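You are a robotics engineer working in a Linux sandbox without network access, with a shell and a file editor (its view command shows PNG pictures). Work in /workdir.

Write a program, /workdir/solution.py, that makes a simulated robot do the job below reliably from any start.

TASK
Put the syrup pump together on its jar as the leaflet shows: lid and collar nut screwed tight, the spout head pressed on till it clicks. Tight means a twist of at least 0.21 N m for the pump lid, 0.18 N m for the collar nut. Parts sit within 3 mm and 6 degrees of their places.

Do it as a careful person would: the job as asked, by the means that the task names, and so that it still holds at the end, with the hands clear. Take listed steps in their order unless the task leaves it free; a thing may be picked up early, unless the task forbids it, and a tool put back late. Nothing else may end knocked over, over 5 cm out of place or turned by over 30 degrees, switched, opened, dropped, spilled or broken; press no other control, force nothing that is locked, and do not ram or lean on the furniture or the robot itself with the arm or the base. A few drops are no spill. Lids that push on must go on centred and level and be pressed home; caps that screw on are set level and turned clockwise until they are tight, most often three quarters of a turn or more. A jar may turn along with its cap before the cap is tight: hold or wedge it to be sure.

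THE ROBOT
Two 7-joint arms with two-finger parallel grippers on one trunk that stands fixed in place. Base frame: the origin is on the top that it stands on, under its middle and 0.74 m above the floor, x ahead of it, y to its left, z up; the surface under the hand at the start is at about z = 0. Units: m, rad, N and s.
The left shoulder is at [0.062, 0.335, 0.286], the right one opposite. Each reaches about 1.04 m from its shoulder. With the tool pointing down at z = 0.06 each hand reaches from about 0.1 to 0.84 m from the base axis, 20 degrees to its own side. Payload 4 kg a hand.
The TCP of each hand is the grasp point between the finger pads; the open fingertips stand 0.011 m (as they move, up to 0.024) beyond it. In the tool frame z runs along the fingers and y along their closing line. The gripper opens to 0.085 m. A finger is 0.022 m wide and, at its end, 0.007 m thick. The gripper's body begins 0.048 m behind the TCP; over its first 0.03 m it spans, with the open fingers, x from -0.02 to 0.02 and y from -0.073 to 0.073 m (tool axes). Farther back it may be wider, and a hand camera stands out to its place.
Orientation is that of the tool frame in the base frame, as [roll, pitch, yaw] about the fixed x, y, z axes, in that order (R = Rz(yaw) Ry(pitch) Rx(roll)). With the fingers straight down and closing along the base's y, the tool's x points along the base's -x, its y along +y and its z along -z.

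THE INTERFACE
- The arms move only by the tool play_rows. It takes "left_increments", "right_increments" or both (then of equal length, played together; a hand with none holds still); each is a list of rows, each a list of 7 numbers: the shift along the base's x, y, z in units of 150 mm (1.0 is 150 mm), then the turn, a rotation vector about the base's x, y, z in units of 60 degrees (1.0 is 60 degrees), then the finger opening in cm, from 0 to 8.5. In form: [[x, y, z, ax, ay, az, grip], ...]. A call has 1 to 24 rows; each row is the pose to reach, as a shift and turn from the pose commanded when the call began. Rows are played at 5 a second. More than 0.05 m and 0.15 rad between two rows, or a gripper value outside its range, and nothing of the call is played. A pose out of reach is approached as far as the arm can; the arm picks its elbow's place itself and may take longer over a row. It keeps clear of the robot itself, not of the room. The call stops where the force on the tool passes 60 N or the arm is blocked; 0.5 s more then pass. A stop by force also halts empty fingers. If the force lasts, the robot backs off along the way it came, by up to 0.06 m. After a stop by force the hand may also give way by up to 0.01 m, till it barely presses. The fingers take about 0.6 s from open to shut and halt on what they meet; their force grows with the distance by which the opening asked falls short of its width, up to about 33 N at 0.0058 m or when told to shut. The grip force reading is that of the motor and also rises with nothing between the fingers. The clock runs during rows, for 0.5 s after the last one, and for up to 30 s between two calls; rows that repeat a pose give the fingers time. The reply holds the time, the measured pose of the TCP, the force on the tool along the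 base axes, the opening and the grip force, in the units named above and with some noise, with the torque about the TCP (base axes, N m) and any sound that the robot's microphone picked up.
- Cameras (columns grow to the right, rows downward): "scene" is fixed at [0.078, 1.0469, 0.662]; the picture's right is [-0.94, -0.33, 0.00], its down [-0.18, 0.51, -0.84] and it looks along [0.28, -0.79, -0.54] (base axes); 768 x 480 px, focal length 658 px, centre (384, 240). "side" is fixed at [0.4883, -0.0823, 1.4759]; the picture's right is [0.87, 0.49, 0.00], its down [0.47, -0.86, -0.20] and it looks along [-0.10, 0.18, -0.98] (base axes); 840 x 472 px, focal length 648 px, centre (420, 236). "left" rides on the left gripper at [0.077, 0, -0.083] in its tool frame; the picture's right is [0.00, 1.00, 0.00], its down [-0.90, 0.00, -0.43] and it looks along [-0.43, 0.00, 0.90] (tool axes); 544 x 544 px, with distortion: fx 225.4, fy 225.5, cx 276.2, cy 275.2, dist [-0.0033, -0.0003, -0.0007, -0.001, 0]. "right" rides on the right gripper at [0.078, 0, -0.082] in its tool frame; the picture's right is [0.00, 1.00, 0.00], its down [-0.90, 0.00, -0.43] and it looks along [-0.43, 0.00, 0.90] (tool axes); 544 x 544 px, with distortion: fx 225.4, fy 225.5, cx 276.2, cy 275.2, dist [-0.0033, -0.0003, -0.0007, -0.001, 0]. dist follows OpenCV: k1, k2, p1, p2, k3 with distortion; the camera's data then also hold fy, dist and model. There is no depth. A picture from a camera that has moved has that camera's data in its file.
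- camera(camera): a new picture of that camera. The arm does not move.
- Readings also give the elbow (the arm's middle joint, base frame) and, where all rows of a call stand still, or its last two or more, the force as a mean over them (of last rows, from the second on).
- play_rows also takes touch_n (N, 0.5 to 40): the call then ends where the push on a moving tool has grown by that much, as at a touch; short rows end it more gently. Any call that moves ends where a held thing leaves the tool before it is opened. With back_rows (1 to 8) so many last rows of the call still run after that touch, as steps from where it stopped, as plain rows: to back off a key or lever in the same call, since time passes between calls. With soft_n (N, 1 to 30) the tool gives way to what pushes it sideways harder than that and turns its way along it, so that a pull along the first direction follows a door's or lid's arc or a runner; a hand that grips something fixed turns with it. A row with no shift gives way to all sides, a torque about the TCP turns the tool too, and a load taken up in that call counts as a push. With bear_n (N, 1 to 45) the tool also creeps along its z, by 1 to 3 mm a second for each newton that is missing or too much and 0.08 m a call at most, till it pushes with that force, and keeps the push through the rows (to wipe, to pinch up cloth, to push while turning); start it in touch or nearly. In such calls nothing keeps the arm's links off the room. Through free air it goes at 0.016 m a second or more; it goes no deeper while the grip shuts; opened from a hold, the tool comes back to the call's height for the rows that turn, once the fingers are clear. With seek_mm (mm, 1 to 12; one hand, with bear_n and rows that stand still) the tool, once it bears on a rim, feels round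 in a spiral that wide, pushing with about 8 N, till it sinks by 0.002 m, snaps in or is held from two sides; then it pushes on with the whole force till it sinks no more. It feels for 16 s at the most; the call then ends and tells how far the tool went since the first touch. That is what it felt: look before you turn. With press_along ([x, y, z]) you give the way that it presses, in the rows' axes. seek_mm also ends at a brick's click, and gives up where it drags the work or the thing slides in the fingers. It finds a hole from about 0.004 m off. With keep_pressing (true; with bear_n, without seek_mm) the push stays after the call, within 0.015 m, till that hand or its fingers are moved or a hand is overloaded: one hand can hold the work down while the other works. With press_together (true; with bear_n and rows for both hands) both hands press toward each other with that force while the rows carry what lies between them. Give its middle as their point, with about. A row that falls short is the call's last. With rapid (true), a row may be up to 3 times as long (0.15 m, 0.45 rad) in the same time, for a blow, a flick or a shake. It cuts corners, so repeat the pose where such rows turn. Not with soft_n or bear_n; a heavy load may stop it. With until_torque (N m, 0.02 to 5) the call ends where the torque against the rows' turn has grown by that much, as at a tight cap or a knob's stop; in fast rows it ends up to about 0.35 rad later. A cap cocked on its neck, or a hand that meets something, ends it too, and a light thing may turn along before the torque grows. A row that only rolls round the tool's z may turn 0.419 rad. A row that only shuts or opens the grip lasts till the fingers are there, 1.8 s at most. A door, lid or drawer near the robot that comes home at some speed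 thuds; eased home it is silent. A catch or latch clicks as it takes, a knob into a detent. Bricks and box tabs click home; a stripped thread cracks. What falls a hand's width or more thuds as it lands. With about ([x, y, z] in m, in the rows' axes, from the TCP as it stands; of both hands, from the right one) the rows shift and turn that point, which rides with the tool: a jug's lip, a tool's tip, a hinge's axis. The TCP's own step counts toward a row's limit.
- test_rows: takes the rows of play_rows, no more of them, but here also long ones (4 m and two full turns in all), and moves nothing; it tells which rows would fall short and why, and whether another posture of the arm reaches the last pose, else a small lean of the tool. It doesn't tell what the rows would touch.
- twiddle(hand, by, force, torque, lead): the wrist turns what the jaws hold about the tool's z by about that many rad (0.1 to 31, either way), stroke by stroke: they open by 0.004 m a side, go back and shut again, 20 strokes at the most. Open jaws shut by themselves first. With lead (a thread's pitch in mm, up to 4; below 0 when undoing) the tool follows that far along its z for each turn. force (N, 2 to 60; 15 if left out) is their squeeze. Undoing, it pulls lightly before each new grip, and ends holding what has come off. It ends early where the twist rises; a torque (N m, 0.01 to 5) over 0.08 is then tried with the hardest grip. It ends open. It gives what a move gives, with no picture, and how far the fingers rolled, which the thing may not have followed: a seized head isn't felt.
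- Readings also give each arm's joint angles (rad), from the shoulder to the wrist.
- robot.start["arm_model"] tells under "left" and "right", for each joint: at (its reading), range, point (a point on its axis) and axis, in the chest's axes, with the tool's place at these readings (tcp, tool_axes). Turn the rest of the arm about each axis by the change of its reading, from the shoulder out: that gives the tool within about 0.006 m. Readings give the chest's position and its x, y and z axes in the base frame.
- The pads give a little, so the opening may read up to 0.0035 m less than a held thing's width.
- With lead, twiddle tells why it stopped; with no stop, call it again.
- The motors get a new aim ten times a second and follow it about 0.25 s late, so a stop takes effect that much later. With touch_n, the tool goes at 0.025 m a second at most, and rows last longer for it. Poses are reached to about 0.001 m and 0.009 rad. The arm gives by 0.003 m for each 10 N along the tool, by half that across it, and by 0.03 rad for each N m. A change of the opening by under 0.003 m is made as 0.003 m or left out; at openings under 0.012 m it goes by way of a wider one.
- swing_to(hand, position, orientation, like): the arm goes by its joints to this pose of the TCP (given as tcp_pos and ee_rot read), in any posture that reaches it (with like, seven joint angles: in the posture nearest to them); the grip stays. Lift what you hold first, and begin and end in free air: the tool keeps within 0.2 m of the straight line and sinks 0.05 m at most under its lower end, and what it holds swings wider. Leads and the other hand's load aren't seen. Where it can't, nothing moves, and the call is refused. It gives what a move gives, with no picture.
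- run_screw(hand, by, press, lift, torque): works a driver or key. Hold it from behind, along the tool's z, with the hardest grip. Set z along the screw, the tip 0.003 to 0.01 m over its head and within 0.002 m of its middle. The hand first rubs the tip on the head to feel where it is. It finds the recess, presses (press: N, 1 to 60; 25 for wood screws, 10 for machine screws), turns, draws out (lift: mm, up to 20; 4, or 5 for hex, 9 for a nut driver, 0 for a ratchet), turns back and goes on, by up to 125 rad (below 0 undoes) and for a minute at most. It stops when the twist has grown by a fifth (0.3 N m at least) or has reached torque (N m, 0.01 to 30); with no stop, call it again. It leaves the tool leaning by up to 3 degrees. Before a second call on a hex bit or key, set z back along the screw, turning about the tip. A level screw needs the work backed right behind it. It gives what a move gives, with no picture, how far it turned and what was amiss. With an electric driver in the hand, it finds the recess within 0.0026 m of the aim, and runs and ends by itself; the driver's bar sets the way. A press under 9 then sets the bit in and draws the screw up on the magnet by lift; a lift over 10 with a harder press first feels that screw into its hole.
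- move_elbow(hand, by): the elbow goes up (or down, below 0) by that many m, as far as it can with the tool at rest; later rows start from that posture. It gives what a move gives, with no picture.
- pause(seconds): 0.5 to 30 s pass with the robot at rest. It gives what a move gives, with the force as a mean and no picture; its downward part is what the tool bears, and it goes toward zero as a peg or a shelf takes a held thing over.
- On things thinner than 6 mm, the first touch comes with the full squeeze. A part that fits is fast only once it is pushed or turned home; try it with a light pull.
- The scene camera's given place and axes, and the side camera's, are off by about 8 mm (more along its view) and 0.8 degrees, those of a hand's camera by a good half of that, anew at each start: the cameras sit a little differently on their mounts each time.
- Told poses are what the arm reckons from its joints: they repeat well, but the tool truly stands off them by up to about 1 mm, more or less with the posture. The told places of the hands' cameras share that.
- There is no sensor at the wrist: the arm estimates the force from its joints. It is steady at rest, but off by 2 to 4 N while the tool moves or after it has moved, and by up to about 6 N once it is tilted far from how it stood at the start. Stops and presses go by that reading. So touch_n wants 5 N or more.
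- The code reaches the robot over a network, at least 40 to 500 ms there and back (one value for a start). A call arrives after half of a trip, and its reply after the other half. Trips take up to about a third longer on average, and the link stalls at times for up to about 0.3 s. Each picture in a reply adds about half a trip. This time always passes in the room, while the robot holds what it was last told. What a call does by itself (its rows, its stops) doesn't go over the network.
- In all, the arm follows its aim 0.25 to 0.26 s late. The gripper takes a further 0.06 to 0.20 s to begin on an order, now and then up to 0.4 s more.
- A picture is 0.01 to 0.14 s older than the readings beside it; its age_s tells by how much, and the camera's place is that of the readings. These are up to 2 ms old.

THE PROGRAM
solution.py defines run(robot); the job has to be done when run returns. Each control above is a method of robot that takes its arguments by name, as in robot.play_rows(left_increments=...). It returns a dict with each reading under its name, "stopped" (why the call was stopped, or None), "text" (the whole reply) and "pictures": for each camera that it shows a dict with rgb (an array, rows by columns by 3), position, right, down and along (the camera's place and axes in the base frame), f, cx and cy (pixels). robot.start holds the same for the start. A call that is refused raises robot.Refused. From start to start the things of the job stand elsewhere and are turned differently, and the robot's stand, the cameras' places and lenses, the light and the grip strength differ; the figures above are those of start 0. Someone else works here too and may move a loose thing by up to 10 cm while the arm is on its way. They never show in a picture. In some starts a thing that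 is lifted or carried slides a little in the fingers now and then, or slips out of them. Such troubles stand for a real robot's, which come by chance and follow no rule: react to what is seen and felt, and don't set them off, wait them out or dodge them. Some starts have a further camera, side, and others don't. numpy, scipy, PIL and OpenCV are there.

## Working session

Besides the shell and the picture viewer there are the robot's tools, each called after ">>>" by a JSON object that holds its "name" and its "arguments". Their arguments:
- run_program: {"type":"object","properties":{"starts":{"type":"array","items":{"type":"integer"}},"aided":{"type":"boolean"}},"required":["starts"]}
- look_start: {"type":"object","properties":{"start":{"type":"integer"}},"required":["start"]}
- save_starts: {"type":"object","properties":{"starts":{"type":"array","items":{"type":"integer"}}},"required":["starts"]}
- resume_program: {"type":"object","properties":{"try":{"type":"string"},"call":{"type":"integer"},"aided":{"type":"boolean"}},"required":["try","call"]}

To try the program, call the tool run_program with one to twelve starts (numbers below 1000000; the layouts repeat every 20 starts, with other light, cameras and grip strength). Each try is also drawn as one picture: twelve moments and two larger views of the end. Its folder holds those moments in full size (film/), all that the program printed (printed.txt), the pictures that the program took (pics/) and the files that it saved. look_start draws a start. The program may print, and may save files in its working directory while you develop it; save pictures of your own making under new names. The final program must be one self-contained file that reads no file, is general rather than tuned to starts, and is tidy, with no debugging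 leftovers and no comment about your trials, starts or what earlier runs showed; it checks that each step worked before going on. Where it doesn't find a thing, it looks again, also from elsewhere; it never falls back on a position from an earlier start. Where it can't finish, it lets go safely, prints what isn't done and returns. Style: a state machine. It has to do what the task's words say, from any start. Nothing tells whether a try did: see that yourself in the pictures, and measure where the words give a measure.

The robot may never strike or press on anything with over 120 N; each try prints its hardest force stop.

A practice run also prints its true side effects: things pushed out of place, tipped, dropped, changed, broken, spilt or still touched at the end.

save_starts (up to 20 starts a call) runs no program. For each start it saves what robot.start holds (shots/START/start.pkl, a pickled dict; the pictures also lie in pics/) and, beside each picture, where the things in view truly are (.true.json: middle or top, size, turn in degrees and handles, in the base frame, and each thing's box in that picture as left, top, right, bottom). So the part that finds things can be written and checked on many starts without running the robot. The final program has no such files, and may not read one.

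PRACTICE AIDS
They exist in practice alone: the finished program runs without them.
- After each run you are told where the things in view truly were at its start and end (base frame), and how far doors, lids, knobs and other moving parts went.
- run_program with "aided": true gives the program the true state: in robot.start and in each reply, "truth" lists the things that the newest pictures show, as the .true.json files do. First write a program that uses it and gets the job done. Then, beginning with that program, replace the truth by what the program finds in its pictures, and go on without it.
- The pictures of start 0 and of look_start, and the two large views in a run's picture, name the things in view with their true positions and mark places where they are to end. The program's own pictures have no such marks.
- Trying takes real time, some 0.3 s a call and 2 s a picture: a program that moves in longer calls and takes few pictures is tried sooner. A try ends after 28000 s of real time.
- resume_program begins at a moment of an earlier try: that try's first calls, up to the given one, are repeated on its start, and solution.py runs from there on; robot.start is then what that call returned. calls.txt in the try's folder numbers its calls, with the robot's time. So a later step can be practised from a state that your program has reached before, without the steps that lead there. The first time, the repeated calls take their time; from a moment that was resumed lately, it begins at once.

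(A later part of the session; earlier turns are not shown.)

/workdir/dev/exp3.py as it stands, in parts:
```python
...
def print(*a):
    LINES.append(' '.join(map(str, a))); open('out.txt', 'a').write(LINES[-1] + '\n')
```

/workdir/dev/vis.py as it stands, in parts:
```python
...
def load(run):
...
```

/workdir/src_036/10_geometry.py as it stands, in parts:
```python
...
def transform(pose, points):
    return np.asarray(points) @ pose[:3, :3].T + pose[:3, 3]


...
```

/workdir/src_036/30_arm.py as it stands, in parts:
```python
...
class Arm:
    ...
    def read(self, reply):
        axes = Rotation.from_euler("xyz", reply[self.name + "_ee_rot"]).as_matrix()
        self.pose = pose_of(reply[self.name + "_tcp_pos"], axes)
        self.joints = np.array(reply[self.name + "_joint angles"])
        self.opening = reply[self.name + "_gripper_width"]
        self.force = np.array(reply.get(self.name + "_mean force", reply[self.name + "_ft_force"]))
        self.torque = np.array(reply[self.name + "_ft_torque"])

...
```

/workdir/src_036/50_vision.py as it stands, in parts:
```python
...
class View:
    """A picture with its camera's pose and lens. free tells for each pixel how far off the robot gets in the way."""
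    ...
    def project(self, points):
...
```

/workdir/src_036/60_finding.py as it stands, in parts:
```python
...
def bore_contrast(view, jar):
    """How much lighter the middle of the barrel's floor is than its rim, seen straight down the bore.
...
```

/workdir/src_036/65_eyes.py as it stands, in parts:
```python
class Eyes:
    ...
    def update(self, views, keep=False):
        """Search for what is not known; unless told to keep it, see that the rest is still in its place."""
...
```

View /workdir/view/s.png

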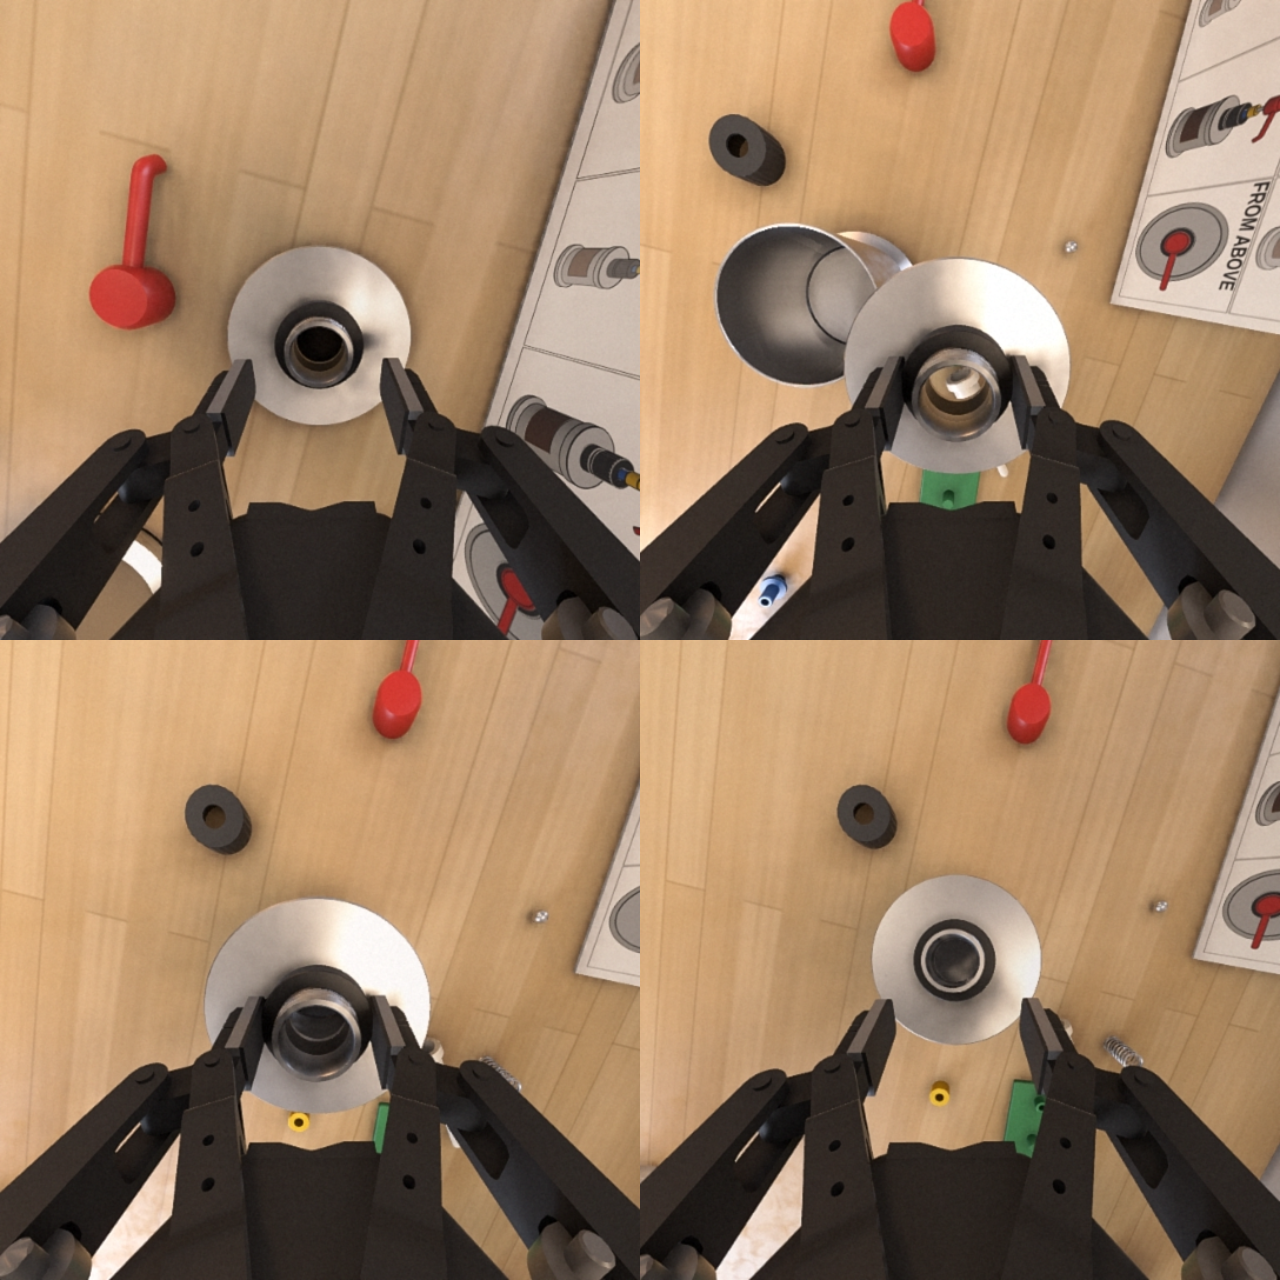

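```bash
cd /workdir && for f in runs/*/out.txt; do awk -v f=$f '/ insert pump lid/{p=1;next} /^#[0-9]+ t=.* (release|align|recover) pump lid/{if(p)print "  ->",$3; p=0} p&&/lower|stay|seek/{s=$0; sub(/.*F=/,"F=",s); sub(/T=.*foot/,"foot",s); printf "%s %s | ", substr(f,6,12), s}' $f; done | tail -110 | cut -c1-260; cat dev/bore_try.py
```

```text
012_start60/ F=[0.3, -0.3, -3.7] foot 111.1 err [-0.6 -0.6 -0.4] 0.1deg |   -> release
012_start63/ F=[-1.0, 0.7, 3.5] foot 110.8 err [-0.7  0.3 -0.7] 0.2deg |   -> release
012_start64/ F=[3.0, 0.1, 0.0] foot 111.7 err [-0.4 -0.7  0.2] 0.1deg |   -> release
013_start61/ F=[-1.1, 1.3, -1.8] foot 110.5 err [-0.1  1.1 -1. ] 0.2deg |   -> release
013_start62/ F=[-2.2, -3.6, -0.1] foot 110.0 err [-0.8 -0.  -1.5] 0.2deg |   -> release
013_start63/ F=[0.9, -0.8, -2.8] foot 110.9 err [-0.7  0.3 -0.6] 0.3deg |   -> release
013_start64/ F=[0.9, -1.2, -4.0] foot 111.4 err [-0.6 -0.7 -0.1] 0.1deg |   -> release
013_start65/ F=[2.4, 3.1, -3.2] foot 110.7 err [ 0.6 -0.1 -0.8] 0.1deg |   -> release
013_start66/ F=[-0.8, 0.3, -5.6] foot 110.8 err [-0.3  0.7 -0.7] 0.1deg |   -> release
013_start67/ F=[1.5, -2.4, -2.6] foot 110.8 err [ 0.8 -0.1 -0.7] 0.2deg |   -> release
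013_start68/ F=[-0.5, 0.4, 5.9] foot 110.7 err [ 0.1 -0.5 -0.8] 0.0deg |   -> release
013_start69/ F=[-0.8, 0.3, -3.4] foot 110.7 err [-0.6 -0.6 -0.8] 0.2deg |   -> release
013_start70/ F=[1.0, 0.0, -2.8] foot 113.0 err [ 0.3 -0.4  0.5] 0.1deg |   -> release
013_start71/ F=[-0.9, 1.6, 5.4] foot 111.1 err [ 0.5 -0.5 -0.4] 0.2deg |   -> release
013_start72/ F=[-2.6, 3.0, -5.9] foot 111.2 err [ 1.   0.2 -0.3] 0.5deg |   -> release
014_start73/ F=[-1.0, -2.3, 3.5] foot 111.7 err [-0.5 -0.7  0.2] 0.3deg |   -> release
014_start74/ F=[1.9, -1.5, -2.6] foot 110.9 err [ 0.5 -0.9 -0.6] 0.2deg |   -> release
014_start75/ F=[0.6, -1.3, -4.9] foot 110.8 err [ 0.2 -0.4 -0.7] 0.3deg |   -> release
014_start76/ F=[0.6, -0.5, 6.4] foot 110.5 err [ 1.2  0.4 -1. ] 0.3deg |   -> release
014_start77/ F=[-1.5, 0.2, -2.1] foot 110.8 err [ 0.7  1.2 -0.7] 0.4deg |   -> release
014_start78/ F=[-0.4, 0.2, -3.2] foot 111.2 err [ 0.9  0.8 -0.3] 0.3deg |   -> release
014_start79/ F=[2.0, 2.0, 1.2] foot 110.6 err [ 0.5  0.2 -0.9] 0.0deg |   -> release
014_start81/ F=[0.6, 0.1, -3.3] foot 111.0 err [ 0.9 -0.5 -0.5] 0.2deg |   -> release
014_start82/ F=[-1.1, -0.3, -0.1] foot 110.9 err [-0.6 -0.3 -0.6] 0.1deg |   -> release
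014_start83/ F=[1.3, 0.2, -0.2] foot 110.4 err [-1.2  0.  -1.1] 0.3deg |   -> release
014_start91/ F=[0.1, -0.2, -4.5] foot 111.2 err [ 1.5 -0.1 -0.3] 0.1deg |   -> release
015_start84/ F=[-1.1, 0.7, -2.3] foot 111.4 err [-0.2 -0.6 -0.1] 0.1deg |   -> release
015_start85/ F=[-0.8, 2.3, -2.4] foot 111.3 err [ 0.8 -0.6 -0.2] 0.1deg |   -> release
015_start86/ F=[1.9, -0.6, 0.9] foot 111.0 err [ 0.6 -0.3 -0.5] 0.1deg |   -> release
015_start87/ F=[3.8, -0.7, -4.0] foot 110.3 err [ 1.2 -0.9 -1.2] 0.3deg |   -> release
015_start88/ F=[-0.2, -3.0, -3.8] foot 110.5 err [ 0.5 -0.4 -1. ] 0.2deg |   -> release
015_start89/ F=[-0.3, -0.4, -2.4] foot 110.5 err [ 0.6  1.2 -1. ] 0.3deg |   -> release
015_start90/ F=[1.6, 0.9, 0.6] foot 111.0 err [-0.1  0.5 -0.5] 0.3deg |   -> release
015_start92/ F=[-0.6, -2.1, 4.2] foot 111.0 err [-0.5  0.3 -0.5] 0.1deg |   -> release
015_start93/ F=[-2.5, 1.9, 3.3] foot 111.6 err [-1.3 -0.4  0.1] 0.2deg |   -> release
015_start94/ F=[0.4, -1.0, -1.2] foot 110.8 err [ 0.5 -0.8 -0.7] 0.1deg |   -> release
015_start95/ F=[1.6, -2.3, -2.9] foot 110.5 err [ 0.   0.4 -1. ] 0.4deg |   -> release
015_start98/ F=[0.1, 0.9, -0.8] foot 111.1 err [-0.4 -0.3 -0.4] 0.1deg |   -> release
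016_start100 F=[-1.9, -1.0, -0.9] foot 112.6 err [ 1.2 -0.5 -0.9] 0.9deg |   -> release
016_start101 F=[-0.7, -0.9, -3.7] foot 111.2 err [ 0.7 -1.6 -0.3] 0.2deg |   -> release
016_start102 F=[-0.3, 1.0, 4.3] foot 111.3 err [-1.  -1.  -0.2] 0.2deg |   -> release
016_start103 F=[-2.7, -2.3, -0.6] foot 110.9 err [-0.7  0.3 -0.6] 0.4deg |   -> release
016_start104 F=[-1.7, -3.9, -2.6] foot 111.4 err [-0.2 -0.6 -0.1] 0.1deg |   -> release
016_start105 F=[-0.6, -0.6, -1.7] foot 114.6 err [-0.5 -0.3 -0.9] 0.9deg | 016_start105 F=[-1.2, -2.3, -2.0] foot 112.7 err [-2.2  1.4 -0.8] 1.2deg |   -> release
016_start106 F=[4.1, -0.4, -1.4] foot 110.2 err [-0.3 -0.2 -1.3] 0.4deg |   -> release
016_start107 F=[0.6, 0.9, -2.8] foot 110.7 err [-0.  -0.6 -0.8] 0.2deg |   -> release
016_start108 F=[0.9, -0.3, -1.2] foot 111.2 err [ 0.5 -0.3 -0.3] 0.3deg |   -> release
016_start109 F=[0.0, -1.9, 3.1] foot 111.1 err [ 0.2  0.6 -0.4] 0.1deg |   -> release
016_start110 F=[1.0, 1.0, -2.8] foot 111.5 err [ 0.5  0.7 -0. ] 0.1deg |   -> release
016_start111 F=[-0.7, -0.1, -2.2] foot 113.1 err [-0.6  0.7 -0.4] 2.9deg |   -> release
020_start130 F=[1.6, -1.1, 1.7] foot 113.0 err [-0.1 -0.   0.5] 3.0deg |   -> release
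020_start131 F=[-0.6, 0.4, -1.2] foot 114.5 err [-1.1  0.4 -0. ] 1.0deg | 020_start131 F=[0.3, -0.2, -1.5] foot 114.2 err [-0.8  0.4 -0.3] 1.2deg | 020_start131 F=[2.2, -0.4, -2.9] foot 110.7 err [-0.1  0.4 -0.8] 0.5deg |   -> release
020_start143 F=[1.6, 0.9, 2.3] foot 110.7 err [-0.5  0.2 -0.8] 0.1deg |   -> release
022_start130 F=[0.3, 0.4, 0.3] foot 111.0 err [ 0.2  0.1 -0.5] 0.2deg |   -> release
023_start143 F=[0.6, -0.4, -1.1] foot 113.1 err [ 0.7  0.5 -0.4] 3.1deg | 023_start143 F=[-0.6, 1.4, 5.6] foot 113.0 err [0.9 0.2 0.5] 3.1deg | 023_start143 F=[4.0, -4.4, 1.0] foot 111.4 err [-2.  -1.7 -0.1] 0.8deg |   -> release
026_start134 F=[1.9, 1.2, -3.8] foot 111.4 err [-0.8 -0.1 -0.1] 0.2deg |   -> release
026_start137 F=[0.7, -1.0, -1.1] foot 111.4 err [-0.5  0.7 -0.1] 0.2deg |   -> release
027_start148 F=[-1.6, 0.3, -2.1] foot 112.2 err [ 1.3 -0.1  0.7] 0.2deg |   -> release
027_start149 F=[1.1, 1.1, -1.9] foot 112.6 err [ 1.1 -0.7  1.1] 0.1deg |   -> release
027_start150 F=[0.6, -2.6, -1.1] foot 113.2 err [ 1.  -0.3 -0.3] 0.2deg | 027_start150 F=[0.2, -0.8, -0.8] foot 111.4 err [ 0.9 -0.1 -0.1] 0.1deg |   -> release
027_start151 F=[2.3, 2.0, 4.7] foot 111.2 err [-0.3  0.1 -0.3] 0.1deg |   -> release
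027_start152 F=[-1.3, 0.1, -2.5] foot 112.6 err [-0.5  0.6  0.1] 0.4deg |   -> release
027_start153 F=[0.9, 1.4, -1.8] foot 113.5 err [-0.4  0.   0. ] 1.2deg | 027_start153 F=[0.7, 1.6, -1.5] foot 113.1 err [ 0.1  0.6 -0.4] 2.0deg | 027_start153 F=[2.8, -1.0, 0.8] foot 110.8 err [ 0.3  0.3 -0.7] 1.0deg |   -> release
027_start155 F=[0.1, 2.2, -2.8] foot 111.0 err [-1.  -0.6 -0.5] 0.1deg |   -> release
027_start157 F=[-0.2, 0.8, -1.4] foot 110.9 err [-0.8  0.3 -0.6] 0.2deg |   -> release
027_start160 F=[3.9, -1.1, -5.3] foot 111.0 err [-0.6 -0.6 -0.5] 0.2deg |   -> release
027_start161 F=[-2.5, 1.5, 4.5] foot 110.0 err [ 1.2  0.3 -1.5] 0.1deg |   -> release
027_start162 F=[-1.8, 0.8, -1.4] foot 110.7 err [-1.   1.3 -0.8] 0.2deg |   -> release
027_start163 F=[0.0, -0.1, -3.3] foot 110.8 err [ 0.1  1.  -0.7] 0.2deg |   -> release
031_start172 F=[1.9, 1.9, -2.4] foot 110.6 err [-0.8  0.5 -0.9] 0.1deg |   -> release
031_start173 F=[0.0, -2.9, -3.0] foot 111.3 err [-0.2 -0.5 -0.2] 0.3deg |   -> release
031_start174 F=[-1.9, -0.8, -2.0] foot 113.5 err [ 2.1 -0.4  2. ] 0.1deg | 031_start174 F=[-1.7, -1.0, -1.6] foot 113.5 err [ 2.1 -0.4  2. ] 0.1deg | 031_start174 F=[0.5, 0.1, -3.5] foot 113.4 err [ 2.1 -0.4  1.9] 0.2deg |   -> release
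031_start175 F=[-0.4, 4.4, 0.6] foot 111.4 err [-0.4 -0.4 -0.1] 0.2deg |   -> release
031_start176 F=[-1.2, 0.5, -1.5] foot 111.7 err [-1.   0.1  0.2] 0.2deg |   -> release
031_start177 F=[0.9, -2.1, 4.4] foot 111.1 err [-1.5  0.8 -0.4] 0.5deg |   -> release
031_start178 F=[1.3, 0.7, -2.8] foot 111.0 err [-0.1 -0.6 -0.5] 0.3deg |   -> release
031_start179 F=[0.4, 5.1, -4.6] foot 111.6 err [1.1 0.1 0.1] 0.3deg |   -> release
031_start180 F=[0.1, 1.1, -0.3] foot 111.6 err [ 0.2  0.2 -1.9] 3.2deg |   -> release
031_start180 F=[-0.7, 2.9, -1.5] foot 110.8 err [ 0.5  1.1 -0.7] 0.1deg |   -> release
031_start181 F=[-0.6, 2.6, 3.6] foot 110.7 err [ 0.1  0.2 -0.8] 0.2deg |   -> release
031_start182 F=[-1.2, -1.0, -0.5] foot 110.7 err [-0.5  0.7 -0.8] 0.1deg |   -> release
031_start183 F=[1.0, -0.6, -6.5] foot 110.1 err [ 0.7  0.7 -1.4] 0.2deg |   -> release
040_start196 F=[-0.4, -3.3, 0.7] foot 110.8 err [ 0.7  0.  -0.7] 0.2deg |   -> release
040_start3/o F=[0.4, -0.3, -0.4] foot 110.8 err [-0.4  0.5 -0.7] 0.2deg |   -> release
040_start351 F=[3.1, 0.3, -2.7] foot 112.4 err [ 1.5 -0.8  0.9] 0.1deg |   -> release
040_start362 F=[0.4, -1.1, -1.0] foot 113.4 err [ 0.2 -1.1 -0.1] 1.1deg | 040_start362 F=[0.7, -1.9, -1.3] foot 113.4 err [-0.4 -1.3 -0.1] 2.4deg | 040_start362 F=[-1.9, -5.8, 10.5] foot 110.9 err [ 0.4 -0.9 -0.6] 0.3deg |   -> release
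040_start373 F=[0.3, -3.3, 0.1] foot 111.0 err [-0.6 -0.  -0.5] 0.1deg |   -> release
040_start378 F=[-1.9, 0.3, -1.1] foot 110.8 err [-0.3  0.4 -0.7] 0.2deg |   -> release
048_start196 F=[-1.0, -4.3, -3.3] foot 110.8 err [-0.1 -0.9 -0.7] 1.3deg |   -> release
048_start203 F=[1.2, -0.3, -2.4] foot 111.1 err [-0.6  0.5 -0.4] 0.3deg |   -> release
048_start217 F=[-1.5, 2.2, 0.2] foot 110.9 err [-0.7  0.3 -0.6] 0.3deg |   -> release
048_start219 F=[0.5, -0.2, -2.7] foot 111.1 err [-0.9  0.3 -0.4] 0.2deg |   -> release
048_start237 F=[-2.4, -0.9, -0.6] foot 111.2 err [-0.1  0.5 -0.3] 0.3deg |   -> release
048_start243 F=[0.5, -1.0, -1.0] foot 110.5 err [-0.1  0.8 -1. ] 0.4deg |   -> release
048_start3/o F=[-0.9, -0.7, 0.7] foot 110.6 err [-0.9  0.2 -0.9] 0.1deg |   -> release
048_start322 F=[1.5, 3.0, 5.6] foot 112.7 err [-1.1 -0.1 -0.9] 1.8deg |   -> release
048_start344 F=[-1.2, -1.8, -1.9] foot 110.9 err [-1.4 -0.1 -0.6] 0.2deg |   -> release
048_start366 F=[0.7, -1.9, -1.3] foot 111.3 err [-0.7 -0.2 -0.2] 0.1deg |   -> release

def run(robot):
    job = dev_job(robot); data = []
    def collect(kind):
        for arm in job.rig.arms:
            job.watcher = arm
            for bearing in (0, np.pi):
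                try:
                    v = job.look_at_pump(bearing, down_the_axis=True); job.confirm(JAR, [v])
                except Setback:
                    continue
                v.maps = {}; d = dict(v.__dict__); d['tones'] = d['tones'].astype(np.float16); d['free'] = None
                data.append(dict(kind=kind, arm=arm.name, view=d, jar=job.world.poses[JAR]))
    inner = job.passed
    def passed():
        if job.part is BARREL: collect('empty')
        return inner()
    def check_bore():
        collect('ball' if job.part is BALL else 'spring')
        return inner() if job.part is BALL else None
    job.passed, job.check_bore = passed, check_bore
    try: job.run()
    except Exception: print(traceback.format_exc()[-600:])
    pickle.dump(data, open('bore.pkl', 'wb')); print(len(data))
```

```bash
cd /workdir && cat dev/plain.py dev/t_209.py; sed -n 140,224p src/20_parts.py; grep -n "release" src/70_holds.py src/40_planner.py
```

```text
"""Offline eyes for a plain run's pictures; joints are guessed by IK, the start is taken from shots/ or a logged run."""
import json
from plain_pics import plain
def plain_pic(f):
    p=json.load(open(f[:-4]+'.json')); p['rgb']=cv2.imread(f)[...,::-1].copy(); return p
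def plain_eyes(run):
    n=int(run.split('start')[1]); logs=sorted(glob.glob(f'/workdir/runs/*_start{n}/log.pkl'))
    st=pickle.load(open(logs[0],'rb'))[0]['reply'] if logs else pickle.load(open(f'/workdir/shots/{n}/start.pkl','rb'))
    rig=FakeRig.__new__(FakeRig); rig.robot=type('R',(),dict(start=st))(); rig.arms=[Arm(k,st) for k in ('left','right')]
    world=World(rig.arms); eyes=Eyes(rig,world); F=plain(run)
    def shot(call,opening=0.085):
        arm=rig.arms['right' in F[call]]; pic=plain_pic(F[call]); rig.p=dict(pic=pic)
        arm.pose=camera_pose(pic)@inverse(eyes.told[arm]); q,g=arm.postures(arm.pose[None])
        if g.any(): arm.joints=q[g][0]
        arm.opening=opening; return arm,eyes.shoot(arm)
    def looks(calls,opening=0.085):
        S=[shot(c,opening) for c in calls]; V=[]
        for a in rig.arms[::-1]:
            mine=[s for b,s in S if b is a]
            if mine:
                W=eyes.develop(a,mine)
                for v,s in zip(W,mine): v.rgb=s[0]['rgb']
                V+=W
        return V
    return sorted(F),eyes,looks
exec(open('/workdir/dev/vis.py').read()); exec(open('/workdir/dev/plain.py').read())
calls, eyes, looks = plain_eyes('041_start209'); W = eyes.world
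V = looks([5, 8, 11, 14, 17, 20, 23, 26])
for a in eyes.rig.arms:
    o, r = gap(eyes.told[a], eyes.mounts[a]); print(a.name, 'mount off', o * 1000, r / DEGREE)
J = shift(0.384, 0.086, 0); ims = []
W.put(JAR, J); print('survey jar', eyes.refind(JAR, V)[1][:3, 3] * 1000)
for group, opening, lid in (([40], 0.05, 0), ([43], 0.05, 0), ([40, 43], 0.05, 0), ([50], 0.06, 1), ([50, 53], 0.06, 1), ([50, 53, 57], 0.06, 1), ([57], 0.06, 1), ([60], 0.06, 1), ([63], 0.06, 1), ([70], 0.05, 0), ([73], 0.05, 0), ([82], 0.085, 1), ([86], .06, 1), ([89], .06, 1), ([117], .06, 2)):
    W.take(LID)
    if lid: W.stack(LID, shift(z=LID.landing if lid == 1 else LID.seat))
    views = looks(group, opening); W.put(JAR, J)
    if not lid:
        for v in views:
            inside = fit_held(LID, v, inverse(shift(z=0.021) @ POINT_DOWN @ shift(z=0.011 - tip_depth(0.0516))))
            if inside is not None:
                v.block(v.free, [transform(v.tool @ inside, h) for h in LID.hulls]); print('   held lid at', (v.tool @ inside)[:3, 3] * 1000, 'inside', inside[:3, 3] * 1000, 'lean %.1f' % (lean_of(v.tool @ inside) / DEGREE))
    sc, pose = eyes.refind(JAR, views); m = eyes.model(JAR)
    W.put(JAR, pose); on = eyes.find_on_pump(LID, LID.landing if lid == 1 else LID.seat, views) if lid else (0, np.eye(4))
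    print(group, 'score %.2f' % sc, 'jar', pose[:3, 3] * 1000, 'tool', views[-1].tool[:3, 3] * 1000, 'lid %.2f' % on[0], on[1][:3, 3] * 1000, '%.1f' % (lean_of(on[1]) / DEGREE))
    ims.append(overlay(views[-1], m.shapes, pose, 400, f'{group}'))
print(LID.landing, LID.seat)
cv2.imwrite('/workdir/view/s.png', np.vstack([np.hstack(ims[i:i + 4]) for i in range(0, 12, 4)])[..., ::-1])
RING = Part("portion ring", "yellow", 12, [Lathe([(11.8, 0), (11.8, 16.2), (5.4, 16.2), (5.4, 1.5), (6.6, 0)])],
            rests=[(0, 0), (0, 90), (0, 180)], grips=[(23.6, 8)], release=200, seat=174)
SPOUT = Part("spout head", "red", 19,
             [Lathe([(16.5, 0), (18.9, 2.2), (18.9, 21.8), (16, 26.3), (0, 26.3), (0, 13), (5, 13), (5, 2), (7, 0)]),
              Wire([(19, 0, 17.2), (71, 0, 16.8), (78.6, 0, 8)], 4.9)],
             rests=[(0, 0), (90, 10), (-90, 10), (180, 0)], grips=[(37.8, 15)],
             odd_grips=[(9.8, along, 0, shift(z=0.017) @ turn(y=np.pi / 2)) for along in (36, 48)],
             topple=30, release=221, landing=219, seat=211, askew=3)

STEPS = [LID, BARREL, BALL, SPRING, PLUNGER, BUSH, NUT, RING, SPOUT]
DRIVEN, IN_BORE = (LID, NUT, SPOUT), (BALL, SPRING)
THINGS = [JAR, LEAFLET, LID, RACK, NUT, BARREL, SPOUT, BUSH, RING, PLUNGER, SPRING, BALL]


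class World:
    """Where things are thought to be. stacked holds the parts on the jar, each with its pose on it."""

    FAR = 0.14

    def __init__(self, arms):
        self.poses, self.stacked = {}, {}
        self.posts = [Cylinder(pose_of(arm.base), 0.05, 0, 0.30) for arm in arms] + [
            Cylinder(np.eye(4), 0.055, 0, 0.1), Box(np.eye(4), (-0.1, -0.04, 0.07), (0.085, 0.04, 0.115)),
            Cylinder(shift(z=0.1) @ turn(y=-15 * DEGREE), 0.03, 0, 1.0)]
        self.top = None
        self.walls = [(np.array([1, 0, 0]), 0.6), (np.array([0, -1, 0]), 0.45)]

    def put(self, thing, pose):
        self.poses[thing] = pose
        if thing is JAR:
            self.poses.update({part: pose @ place for part, place in self.stacked.items()})

    def take(self, thing):
        self.poses.pop(thing, None)
        self.stacked.pop(thing, None)

    def stack(self, part, place):
        self.stacked[part] = place
        self.put(JAR, self.poses[JAR])

    def next_part(self):
        """The first part that is not on the jar, or None."""
        return next((part for part in STEPS if part not in self.stacked), None)

    def pump(self):
        """The jar with the turned parts that show on it, as one thing."""
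        shapes = [Lathe(shape.outline, place) for part, place in self.stacked.items()
                  for shape in part.shapes if isinstance(shape, Lathe)]
        return Thing(JAR.name, JAR.colour, 1000 * JAR.size, JAR.shapes + shapes, clarity=JAR.clarity)

    def others(self, thing):
        """The things that may stand in front of it, with their poses."""
        own = [thing, *self.stacked] if thing is JAR else [thing]
        return [(other, pose) for other, pose in self.poses.items() if other not in own]

    def place_wall(self):
        """The room's wall runs along that long edge of the top which the leaflet stands nearer to."""
        across = np.eye(3)[np.argmin(self.top[1] - self.top[0])]
        normal = across * np.sign((self.poses[LEAFLET][:2, 3] - self.top.mean(axis=0)) @ across[:2])
        self.walls = [(normal, (self.top @ normal[:2]).max() - 0.01)]

    def from_edge(self, point):
        """How far a point is inside the edge of the top."""
        return min(*(point[:2] - self.top[0]), *(self.top[1] - point[:2]))

    def has_room_for(self, thing, pose):
        """Whether the thing can be there: on the top, and for a part not inside anything else."""
        if self.from_edge(transform(pose, thing.cloud).mean(axis=0)) < 0:
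            return False
        inside = [solid.distance(transform(inverse(place) @ pose, thing.cloud)) < -0.003
                  for other, place in self.others(thing) for solid in other.solids]
        return thing not in STEPS or np.mean(np.any(inside, axis=0)) < 0.08

    def distance(self, points, skip=(), top=True):
        """How far each point is from the nearest thing, up to FAR."""
        flat = points.reshape(-1, 3)
        room = np.min([*[post.distance(flat) for post in self.posts],
                       *[limit - flat @ normal for normal, limit in self.walls]], axis=0)
        room = np.minimum(room, np.minimum(flat[:, 2], self.FAR) if top else self.FAR)
        for thing, pose in self.poses.items():
            near = np.flatnonzero(length(flat - transform(pose, thing.centre)) < thing.reach + np.maximum(room, 0))
            if thing not in skip and len(near):
                local = transform(inverse(pose), flat[near])
                room[near] = np.min([room[near], *[solid.distance(local) for solid in thing.solids]], axis=0)
        return room.reshape(points.shape[:-1])
src/70_holds.py:117:        place = self.world.poses[JAR] @ shift(z=part.release)
src/70_holds.py:155:                             self.world.pump().height + 0.03 - part.release, True)
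```

```bash
cd /workdir && cat src/50_vision.py; grep -c camera runs/048_start322/calls.txt; ls runs/048_start322/pics/*.png | wc -l
```

```text
# ----------------------------------------------------------------------------
# Vision: pictures of the hand cameras, and fitting the shapes' edges to them
# ----------------------------------------------------------------------------

SAMPLE_PIXELS, NEAR = 2.5, 0.01

# Each colour as ranges of blue against red, of green and of lightness, all counted from the wood of the top.
COLOURS = {"grey": [(0.1, 0.8), (-0.23, 0.14), (-9, 9)], "white": [(0.1, 0.8), (-0.23, 0.14), (-0.35, 9)],
           "black": [(-0.2, 0.8), (-0.23, 0.14), (-9, -0.3)], "blue": [(0.65, 9), (-0.4, 0.1), (-9, 9)],
           "green": [(0.2, 1.2), (0.17, 9), (-9, 9)], "yellow": [(-9, -0.1), (0.08, 9), (-9, 9)],
           "red": [(-9, -0.1), (-9, -0.17), (-9, 9)], "wood": [(-0.35, 0.28), (-0.2, 0.2), (-9, 9)]}

# Straight edges on one side of the open gripper, in the tool frame (mm); they show where the camera sits.
GRIPPER_EDGES = np.array([
    [(-11.15, 42.83, 4.72), (-11.11, 42.78, -24.91)], [(6.44, 41.85, 8.24), (-4.94, 42.76, 10.28)],
    [(10.73, 47.81, 7.09), (10.69, 42.67, 6.99)], [(7.03, 56.0, -8.29), (7.12, 56.0, -21.68)],
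    [(16.9, 29.47, -50.05), (16.95, 20.81, -60.17)], [(17.2, 37.85, -58.52), (17.28, 28.26, -69.77)],
    [(9.99, 14.89, -49.3), (10.13, 8.21, -49.37)], [(9.98, 6.66, -49.63), (10.05, 0.97, -51.19)],
    [(12.64, 73.04, -44.02), (12.74, 71.23, -57.38)], [(-12.07, 61.77, -44.81), (-12.01, 59.25, -63.78)],
    [(6.89, 66.18, -33.71), (6.99, 61.11, -31.96)]])


def gripper_hulls(opening):
    """Convex bodies, in the tool frame, that cover the gripper as its own camera sees it."""
    half, tip = 500 * opening, 1000 * tip_depth(opening)
    pad = [(11, y, z) for y in (half, half + 7) for z in (tip - 3, tip - 38)] + [(7, half, tip), (7, half + 7, tip)]
    finger = [(7, y, z) for y in (half + 3, half + 14) for z in (tip - 6, tip - 50)]
    links = [(17, half + 1, tip - 43), (17, half + 9, tip - 39), (13, half + 27, tip - 45), (13, half + 32, tip - 50),
             (13, 72, -90), (17, 6.5, -77), (-17, 6.5, -77)]
    palm = [(10, 0, -49), (10, 17, -49), (18, 22, -60), (30, 30, -85), (30, 0, -85)]
    return [np.vstack([body, np.multiply(body, (-1, 1, 1))]) * (1, side, 1) / 1000
            for body in (pad, finger, links, palm) for side in (1, -1)]


def camera_pose(picture):
    axes = np.column_stack([picture[axis] for axis in ("right", "down", "along")])
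    return pose_of(picture["position"], Rotation.from_matrix(axes).as_matrix())


class View:
    """A picture with its camera's pose and lens. free tells for each pixel how far off the robot gets in the way."""

    def __init__(self, picture, pose):
        self.pose, self.eye = pose, pose[:3, 3]
        self.focal = np.array([picture["f"], picture.get("fy", picture["f"])])
        self.centre = np.array([picture["cx"], picture["cy"]])
        self.distortion = picture.get("dist", [0] * 5)
        self.tones = cv2.GaussianBlur(np.asarray(picture["rgb"], np.float32), (0, 0), 0.6)
        self.free = np.pad(np.full(np.subtract(self.tones.shape[:2], 6), np.inf, np.float32), 3)
        self.wood, self.maps = np.zeros(3), {}

    def shades(self):
        """For each pixel how blue against red, how green and how light it is."""
        return np.log(self.tones + 8) @ np.array([(-1, -0.5, 1 / 3), (0, 1, 1 / 3), (1, -0.5, 1 / 3)], np.float32)

    def tint(self, colour):
        """For each pixel how far it has that colour, from 0 to 1."""
        if colour not in self.maps:
            low, high = np.transpose(COLOURS[colour])
            shades = self.shades() - self.wood
            within = np.clip(np.minimum(shades - low, high - shades) / (0.18, 0.1, 0.35), 0, 1)
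            self.maps[colour] = within.prod(axis=2).astype(np.float32)
        return self.maps[colour]

    def grain(self, blur):
        """For each pixel the way that edges run there, as a vector of twice their angle; faint ones keep it short."""
        if blur not in self.maps:
            across, down = (cv2.Scharr(self.tones, cv2.CV_32F, *order, scale=1 / 32) for order in ((1, 0), (0, 1)))
            tensor = np.stack([across ** 2 - down ** 2, 2 * across * down, across ** 2 + down ** 2], axis=2).sum(axis=3)
            tensor = cv2.GaussianBlur(tensor, (0, 0), blur)
            self.maps[blur] = (tensor[..., :2] / (tensor[..., 2:] + 80 / blur)).astype(np.float16)
        return self.maps[blur]

    def block(self, free, hulls):
        """Shorten the free distances where the convex bodies show; what is behind the camera is cut off them."""
        layer = np.full_like(free, np.inf)
        for distance, hull in sorted(((length(hull - self.eye).min(), hull) for hull in hulls), key=score_of)[::-1]:
            depth = (hull - self.eye) @ self.pose[:3, 2] - NEAR
            front = depth > 0
            if front.any():
                share = depth[front, None] / (depth[front, None] - depth[~front])
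                cuts = hull[front, None] + share[..., None] * (hull[~front] - hull[front, None])
                pixels = self.project(np.vstack([hull[front], cuts.reshape(-1, 3)]))
                corners = cv2.convexHull(np.clip(pixels, -3e4, 3e4).round().astype(np.int32))
                cv2.fillConvexPoly(layer, corners, float(distance))
                cv2.polylines(layer, [corners], True, float(distance), 2)
        return np.minimum(free, layer, out=free)

    def project(self, points):
        local = (points - self.eye) @ self.pose[:3, :3]
        x, y = np.moveaxis(local[..., :2] / np.maximum(local[..., 2:], 0.003), -1, 0)
        k1, k2, p1, p2, k3 = self.distortion
        r2 = x * x + y * y
        near = r2 < 5
        swell = 1 + near * (r2 * (k1 + r2 * (k2 + r2 * k3)) + 2 * p1 * y + 2 * p2 * x)
        return np.stack([x * swell + near * p2 * r2, y * swell + near * p1 * r2], axis=-1) * self.focal + self.centre

    def edges(self, shapes, pose, screens=()):
        """The shapes' edge points in sight: in the room, in the picture, and their normals in the picture."""
        eye = transform(inverse(pose), self.eye)
        spacing = SAMPLE_PIXELS * length(eye - shapes[0].skin.mean(axis=0)) / self.focal[0]
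        points, tangents = joined([shape.edges(eye, spacing) for shape in shapes])
        for shape in shapes:
            seen = ~shape.hides(points, eye)
            points, tangents = points[seen], tangents[seen]
        points, tangents = transform(pose, points), tangents @ pose[:3, :3].T
        pixels = self.project(points)
        along = unit(self.project(points + 1e-4 * tangents) - pixels)
        seen = self.sees(points, screens)
        return points[seen], pixels[seen], along[seen, ::-1] * (1, -1)

    def sees(self, points, screens=()):
        """Which points are in the picture and hidden neither by the robot nor by the screens: (thing, pose) pairs."""
        rays, distances = unit(points - self.eye), length(points - self.eye)
        seen = (look_up(self.free, self.project(points)) > distances) & (rays @ self.pose[:3, 2] * distances > NEAR)
        for thing, pose in screens:
            passing = length(np.cross(rays, transform(pose, thing.centre) - self.eye))
            near = np.flatnonzero(seen & (passing < thing.reach))
            for shape in thing.shapes if len(near) else ():
                seen[near] &= ~shape.hides(transform(inverse(pose), points[near]), transform(inverse(pose), self.eye))
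        return seen

    def nearest_edges(self, pixels, normals, reach):
        """How far along each normal the picture has its likeliest edge, and how much that edge counts."""
        offsets = np.arange(-2 * reach - 2, 2 * reach + 3) / 2
        across = np.array([-1, 0, 1])[:, None, None] * normals[:, ::-1] * (1, -1)
        spots = ((pixels + across)[:, :, None] + offsets[:, None] * normals[:, None]).astype(np.float32)
        strips = cv2.remap(self.tones, spots.reshape(-1, len(offsets), 2), None, cv2.INTER_CUBIC)
        strips = strips.reshape(3, len(pixels), -1, 3)
        profile = strips.mean(axis=0)
        slope = length(profile[:, 2:] - profile[:, :-2])
        askew = length(strips[2] - strips[0])[:, 2:-2] / 2
        before, here, after = slope[:, :-2], slope[:, 1:-1], slope[:, 2:]
        worth = (here >= before) * (here > after) * here ** 2 / (here ** 2 + (2 * askew) ** 2 + 10 ** 2)
        best = np.arange(len(pixels)), np.argmax(worth * np.sqrt(here) * np.exp(-(offsets[2:-2] / reach) ** 2), axis=1)
        peak = (after - before)[best] / np.maximum(2 * here - before - after, 1e-6)[best] / 4
        return offsets[2:-2][best[1]] + np.clip(peak, -0.25, 0.25), worth[best]

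    def sensitivity(self, points, normals):
        """Pixels that edge points move along their normals for each metre along the base axes."""
        moves = self.project(points + 1e-5 * np.eye(3)[:, None]) - self.project(points)
        return np.sum(moves * normals, axis=2).T / 1e-5


def look_up(image, pixels):
    columns, rows = np.moveaxis(np.clip(np.rint(pixels), 0, np.subtract(image.shape[1::-1], 1)).astype(int), -1, 0)
    return image[rows, columns]


def freedom(shifts=(), turns=()):
    """The ways in which a fit may change a pose, each as long as it is likely: rows of shift and rotation vector."""
    return np.array([[*item, 0, 0, 0] for item in shifts] + [[0, 0, 0, *item] for item in turns])


def fit(shapes, pose, views, ways, pivot=None, screens=(), reaches=(4, 3, 2, 2)):
    """Move the shapes till their edges lie on the pictures'; gives the pose and the share of edges that match."""
    pivot = transform(pose, shapes[0].skin.mean(axis=0)) if pivot is None else pivot
    amounts, now, match = np.zeros(len(ways)), pose, 0.0
    for reach in reaches:
        pieces = []
        for view in views:
            points, pixels, normals = view.edges(shapes, now, screens)
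            if len(points):
                pull = view.sensitivity(points, normals)
                slopes = np.hstack([pull, np.cross(points - pivot, pull)]) @ ways.T
                pieces.append((slopes, *view.nearest_edges(pixels, normals, reach)))
        if not pieces:
            return pose, 0.0
        slopes, offsets, worth = joined(pieces)
        step = np.zeros(len(ways))
        for tolerance in reach * np.array([0.6, 0.4, 0.3, 0.25, 0.25]):
            weights = worth / (1 + ((offsets - slopes @ step) / tolerance) ** 2) ** 2
            weighed = slopes.T * weights
            step = np.linalg.solve(weighed @ slopes + np.eye(len(ways)), weighed @ offsets - amounts)
        amounts += step
        offset, rotation = np.split(amounts @ ways, 2)
        now = pose_of(pivot + offset) @ turn(*rotation) @ pose_of(-pivot) @ pose
        match = np.sum(worth * np.exp(-((offsets - slopes @ step) / 0.8) ** 2)) / (len(worth) + 10)
    return now, match


def find_mount(pictures, told):
    """Where the camera truly sits on the tool, from pictures of the open gripper; it is most off along its view."""
    views = [View(picture, told) for picture in pictures]
    shapes = [Lines(np.vstack([GRIPPER_EDGES, GRIPPER_EDGES * (1, -1, 1)]))]
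    ways, pivot = freedom(0.005 * np.eye(3), 0.008 * np.eye(3)), told[:3, 3]
    offsets = 0.006 * np.subtract(list(np.ndindex(5, 5, 9)), (2, 2, 4)) @ told[:3, :3].T
    guesses = [fit(shapes, pose_of(offset), views[:2], ways, pivot, reaches=(20, 14, 9, 5, 3)) for offset in offsets]
    pose = fit(shapes, max(guesses, key=lambda item: item[1])[0], views, ways, pivot, reaches=(3, 2, 2))[0]
    return inverse(pose) @ told
58
62
```

```bash
cd /workdir && export OMP_NUM_THREADS=1 && cat > dev/bore_data.py <<'E'
exec(open('/workdir/dev/vis.py').read())
def bore_data():
    out=[]
    for f in sorted(glob.glob('/workdir/runs/*/bore.pkl')):
        for d in pickle.load(open(f,'rb')):
            v=View.__new__(View); v.__dict__.update(d['view']); v.tones=v.tones.astype(np.float32); v.maps={}
            out.append((f.split('/')[-2],d['kind'],d['arm'],v,d['jar']))
    return out
def crop(v,jar,half=22,size=132,gain=1.0):
    c=v.project(transform(jar,np.array([[0,0,0.088]])))[0]
    M=np.array([[2*half/size,0,c[0]-half],[0,2*half/size,c[1]-half]],np.float32)
    return np.clip(cv2.warpAffine(v.tones,M,(size,size),flags=cv2.WARP_INVERSE_MAP|cv2.INTER_CUBIC)*gain,0,255).astype(np.uint8)
E
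cat > /tmp/a.py <<'E'
exec(open('/workdir/dev/bore_data.py').read())
D=bore_data(); rows={}
for run,kind,arm,v,jar in D:
    im=crop(v,jar); cv2.putText(im,'%s %.2f'%(run[9:],bore_contrast(v,jar)),(2,12),0,0.4,(255,0,0),1)
    rows.setdefault(run,{}).setdefault(kind,[]).append(im)
blank=np.zeros((132,132,3),np.uint8)
img=np.vstack([np.hstack(sum([(r.get(k,[])+[blank]*4)[:4] for k in ('empty','ball','spring')],[])) for r in rows.values() if r])
cv2.imwrite('/workdir/view/s.png',img[...,::-1]); print(img.shape)
E
python3 /tmp/a.py
```

```text
(1188, 1584, 3)
```

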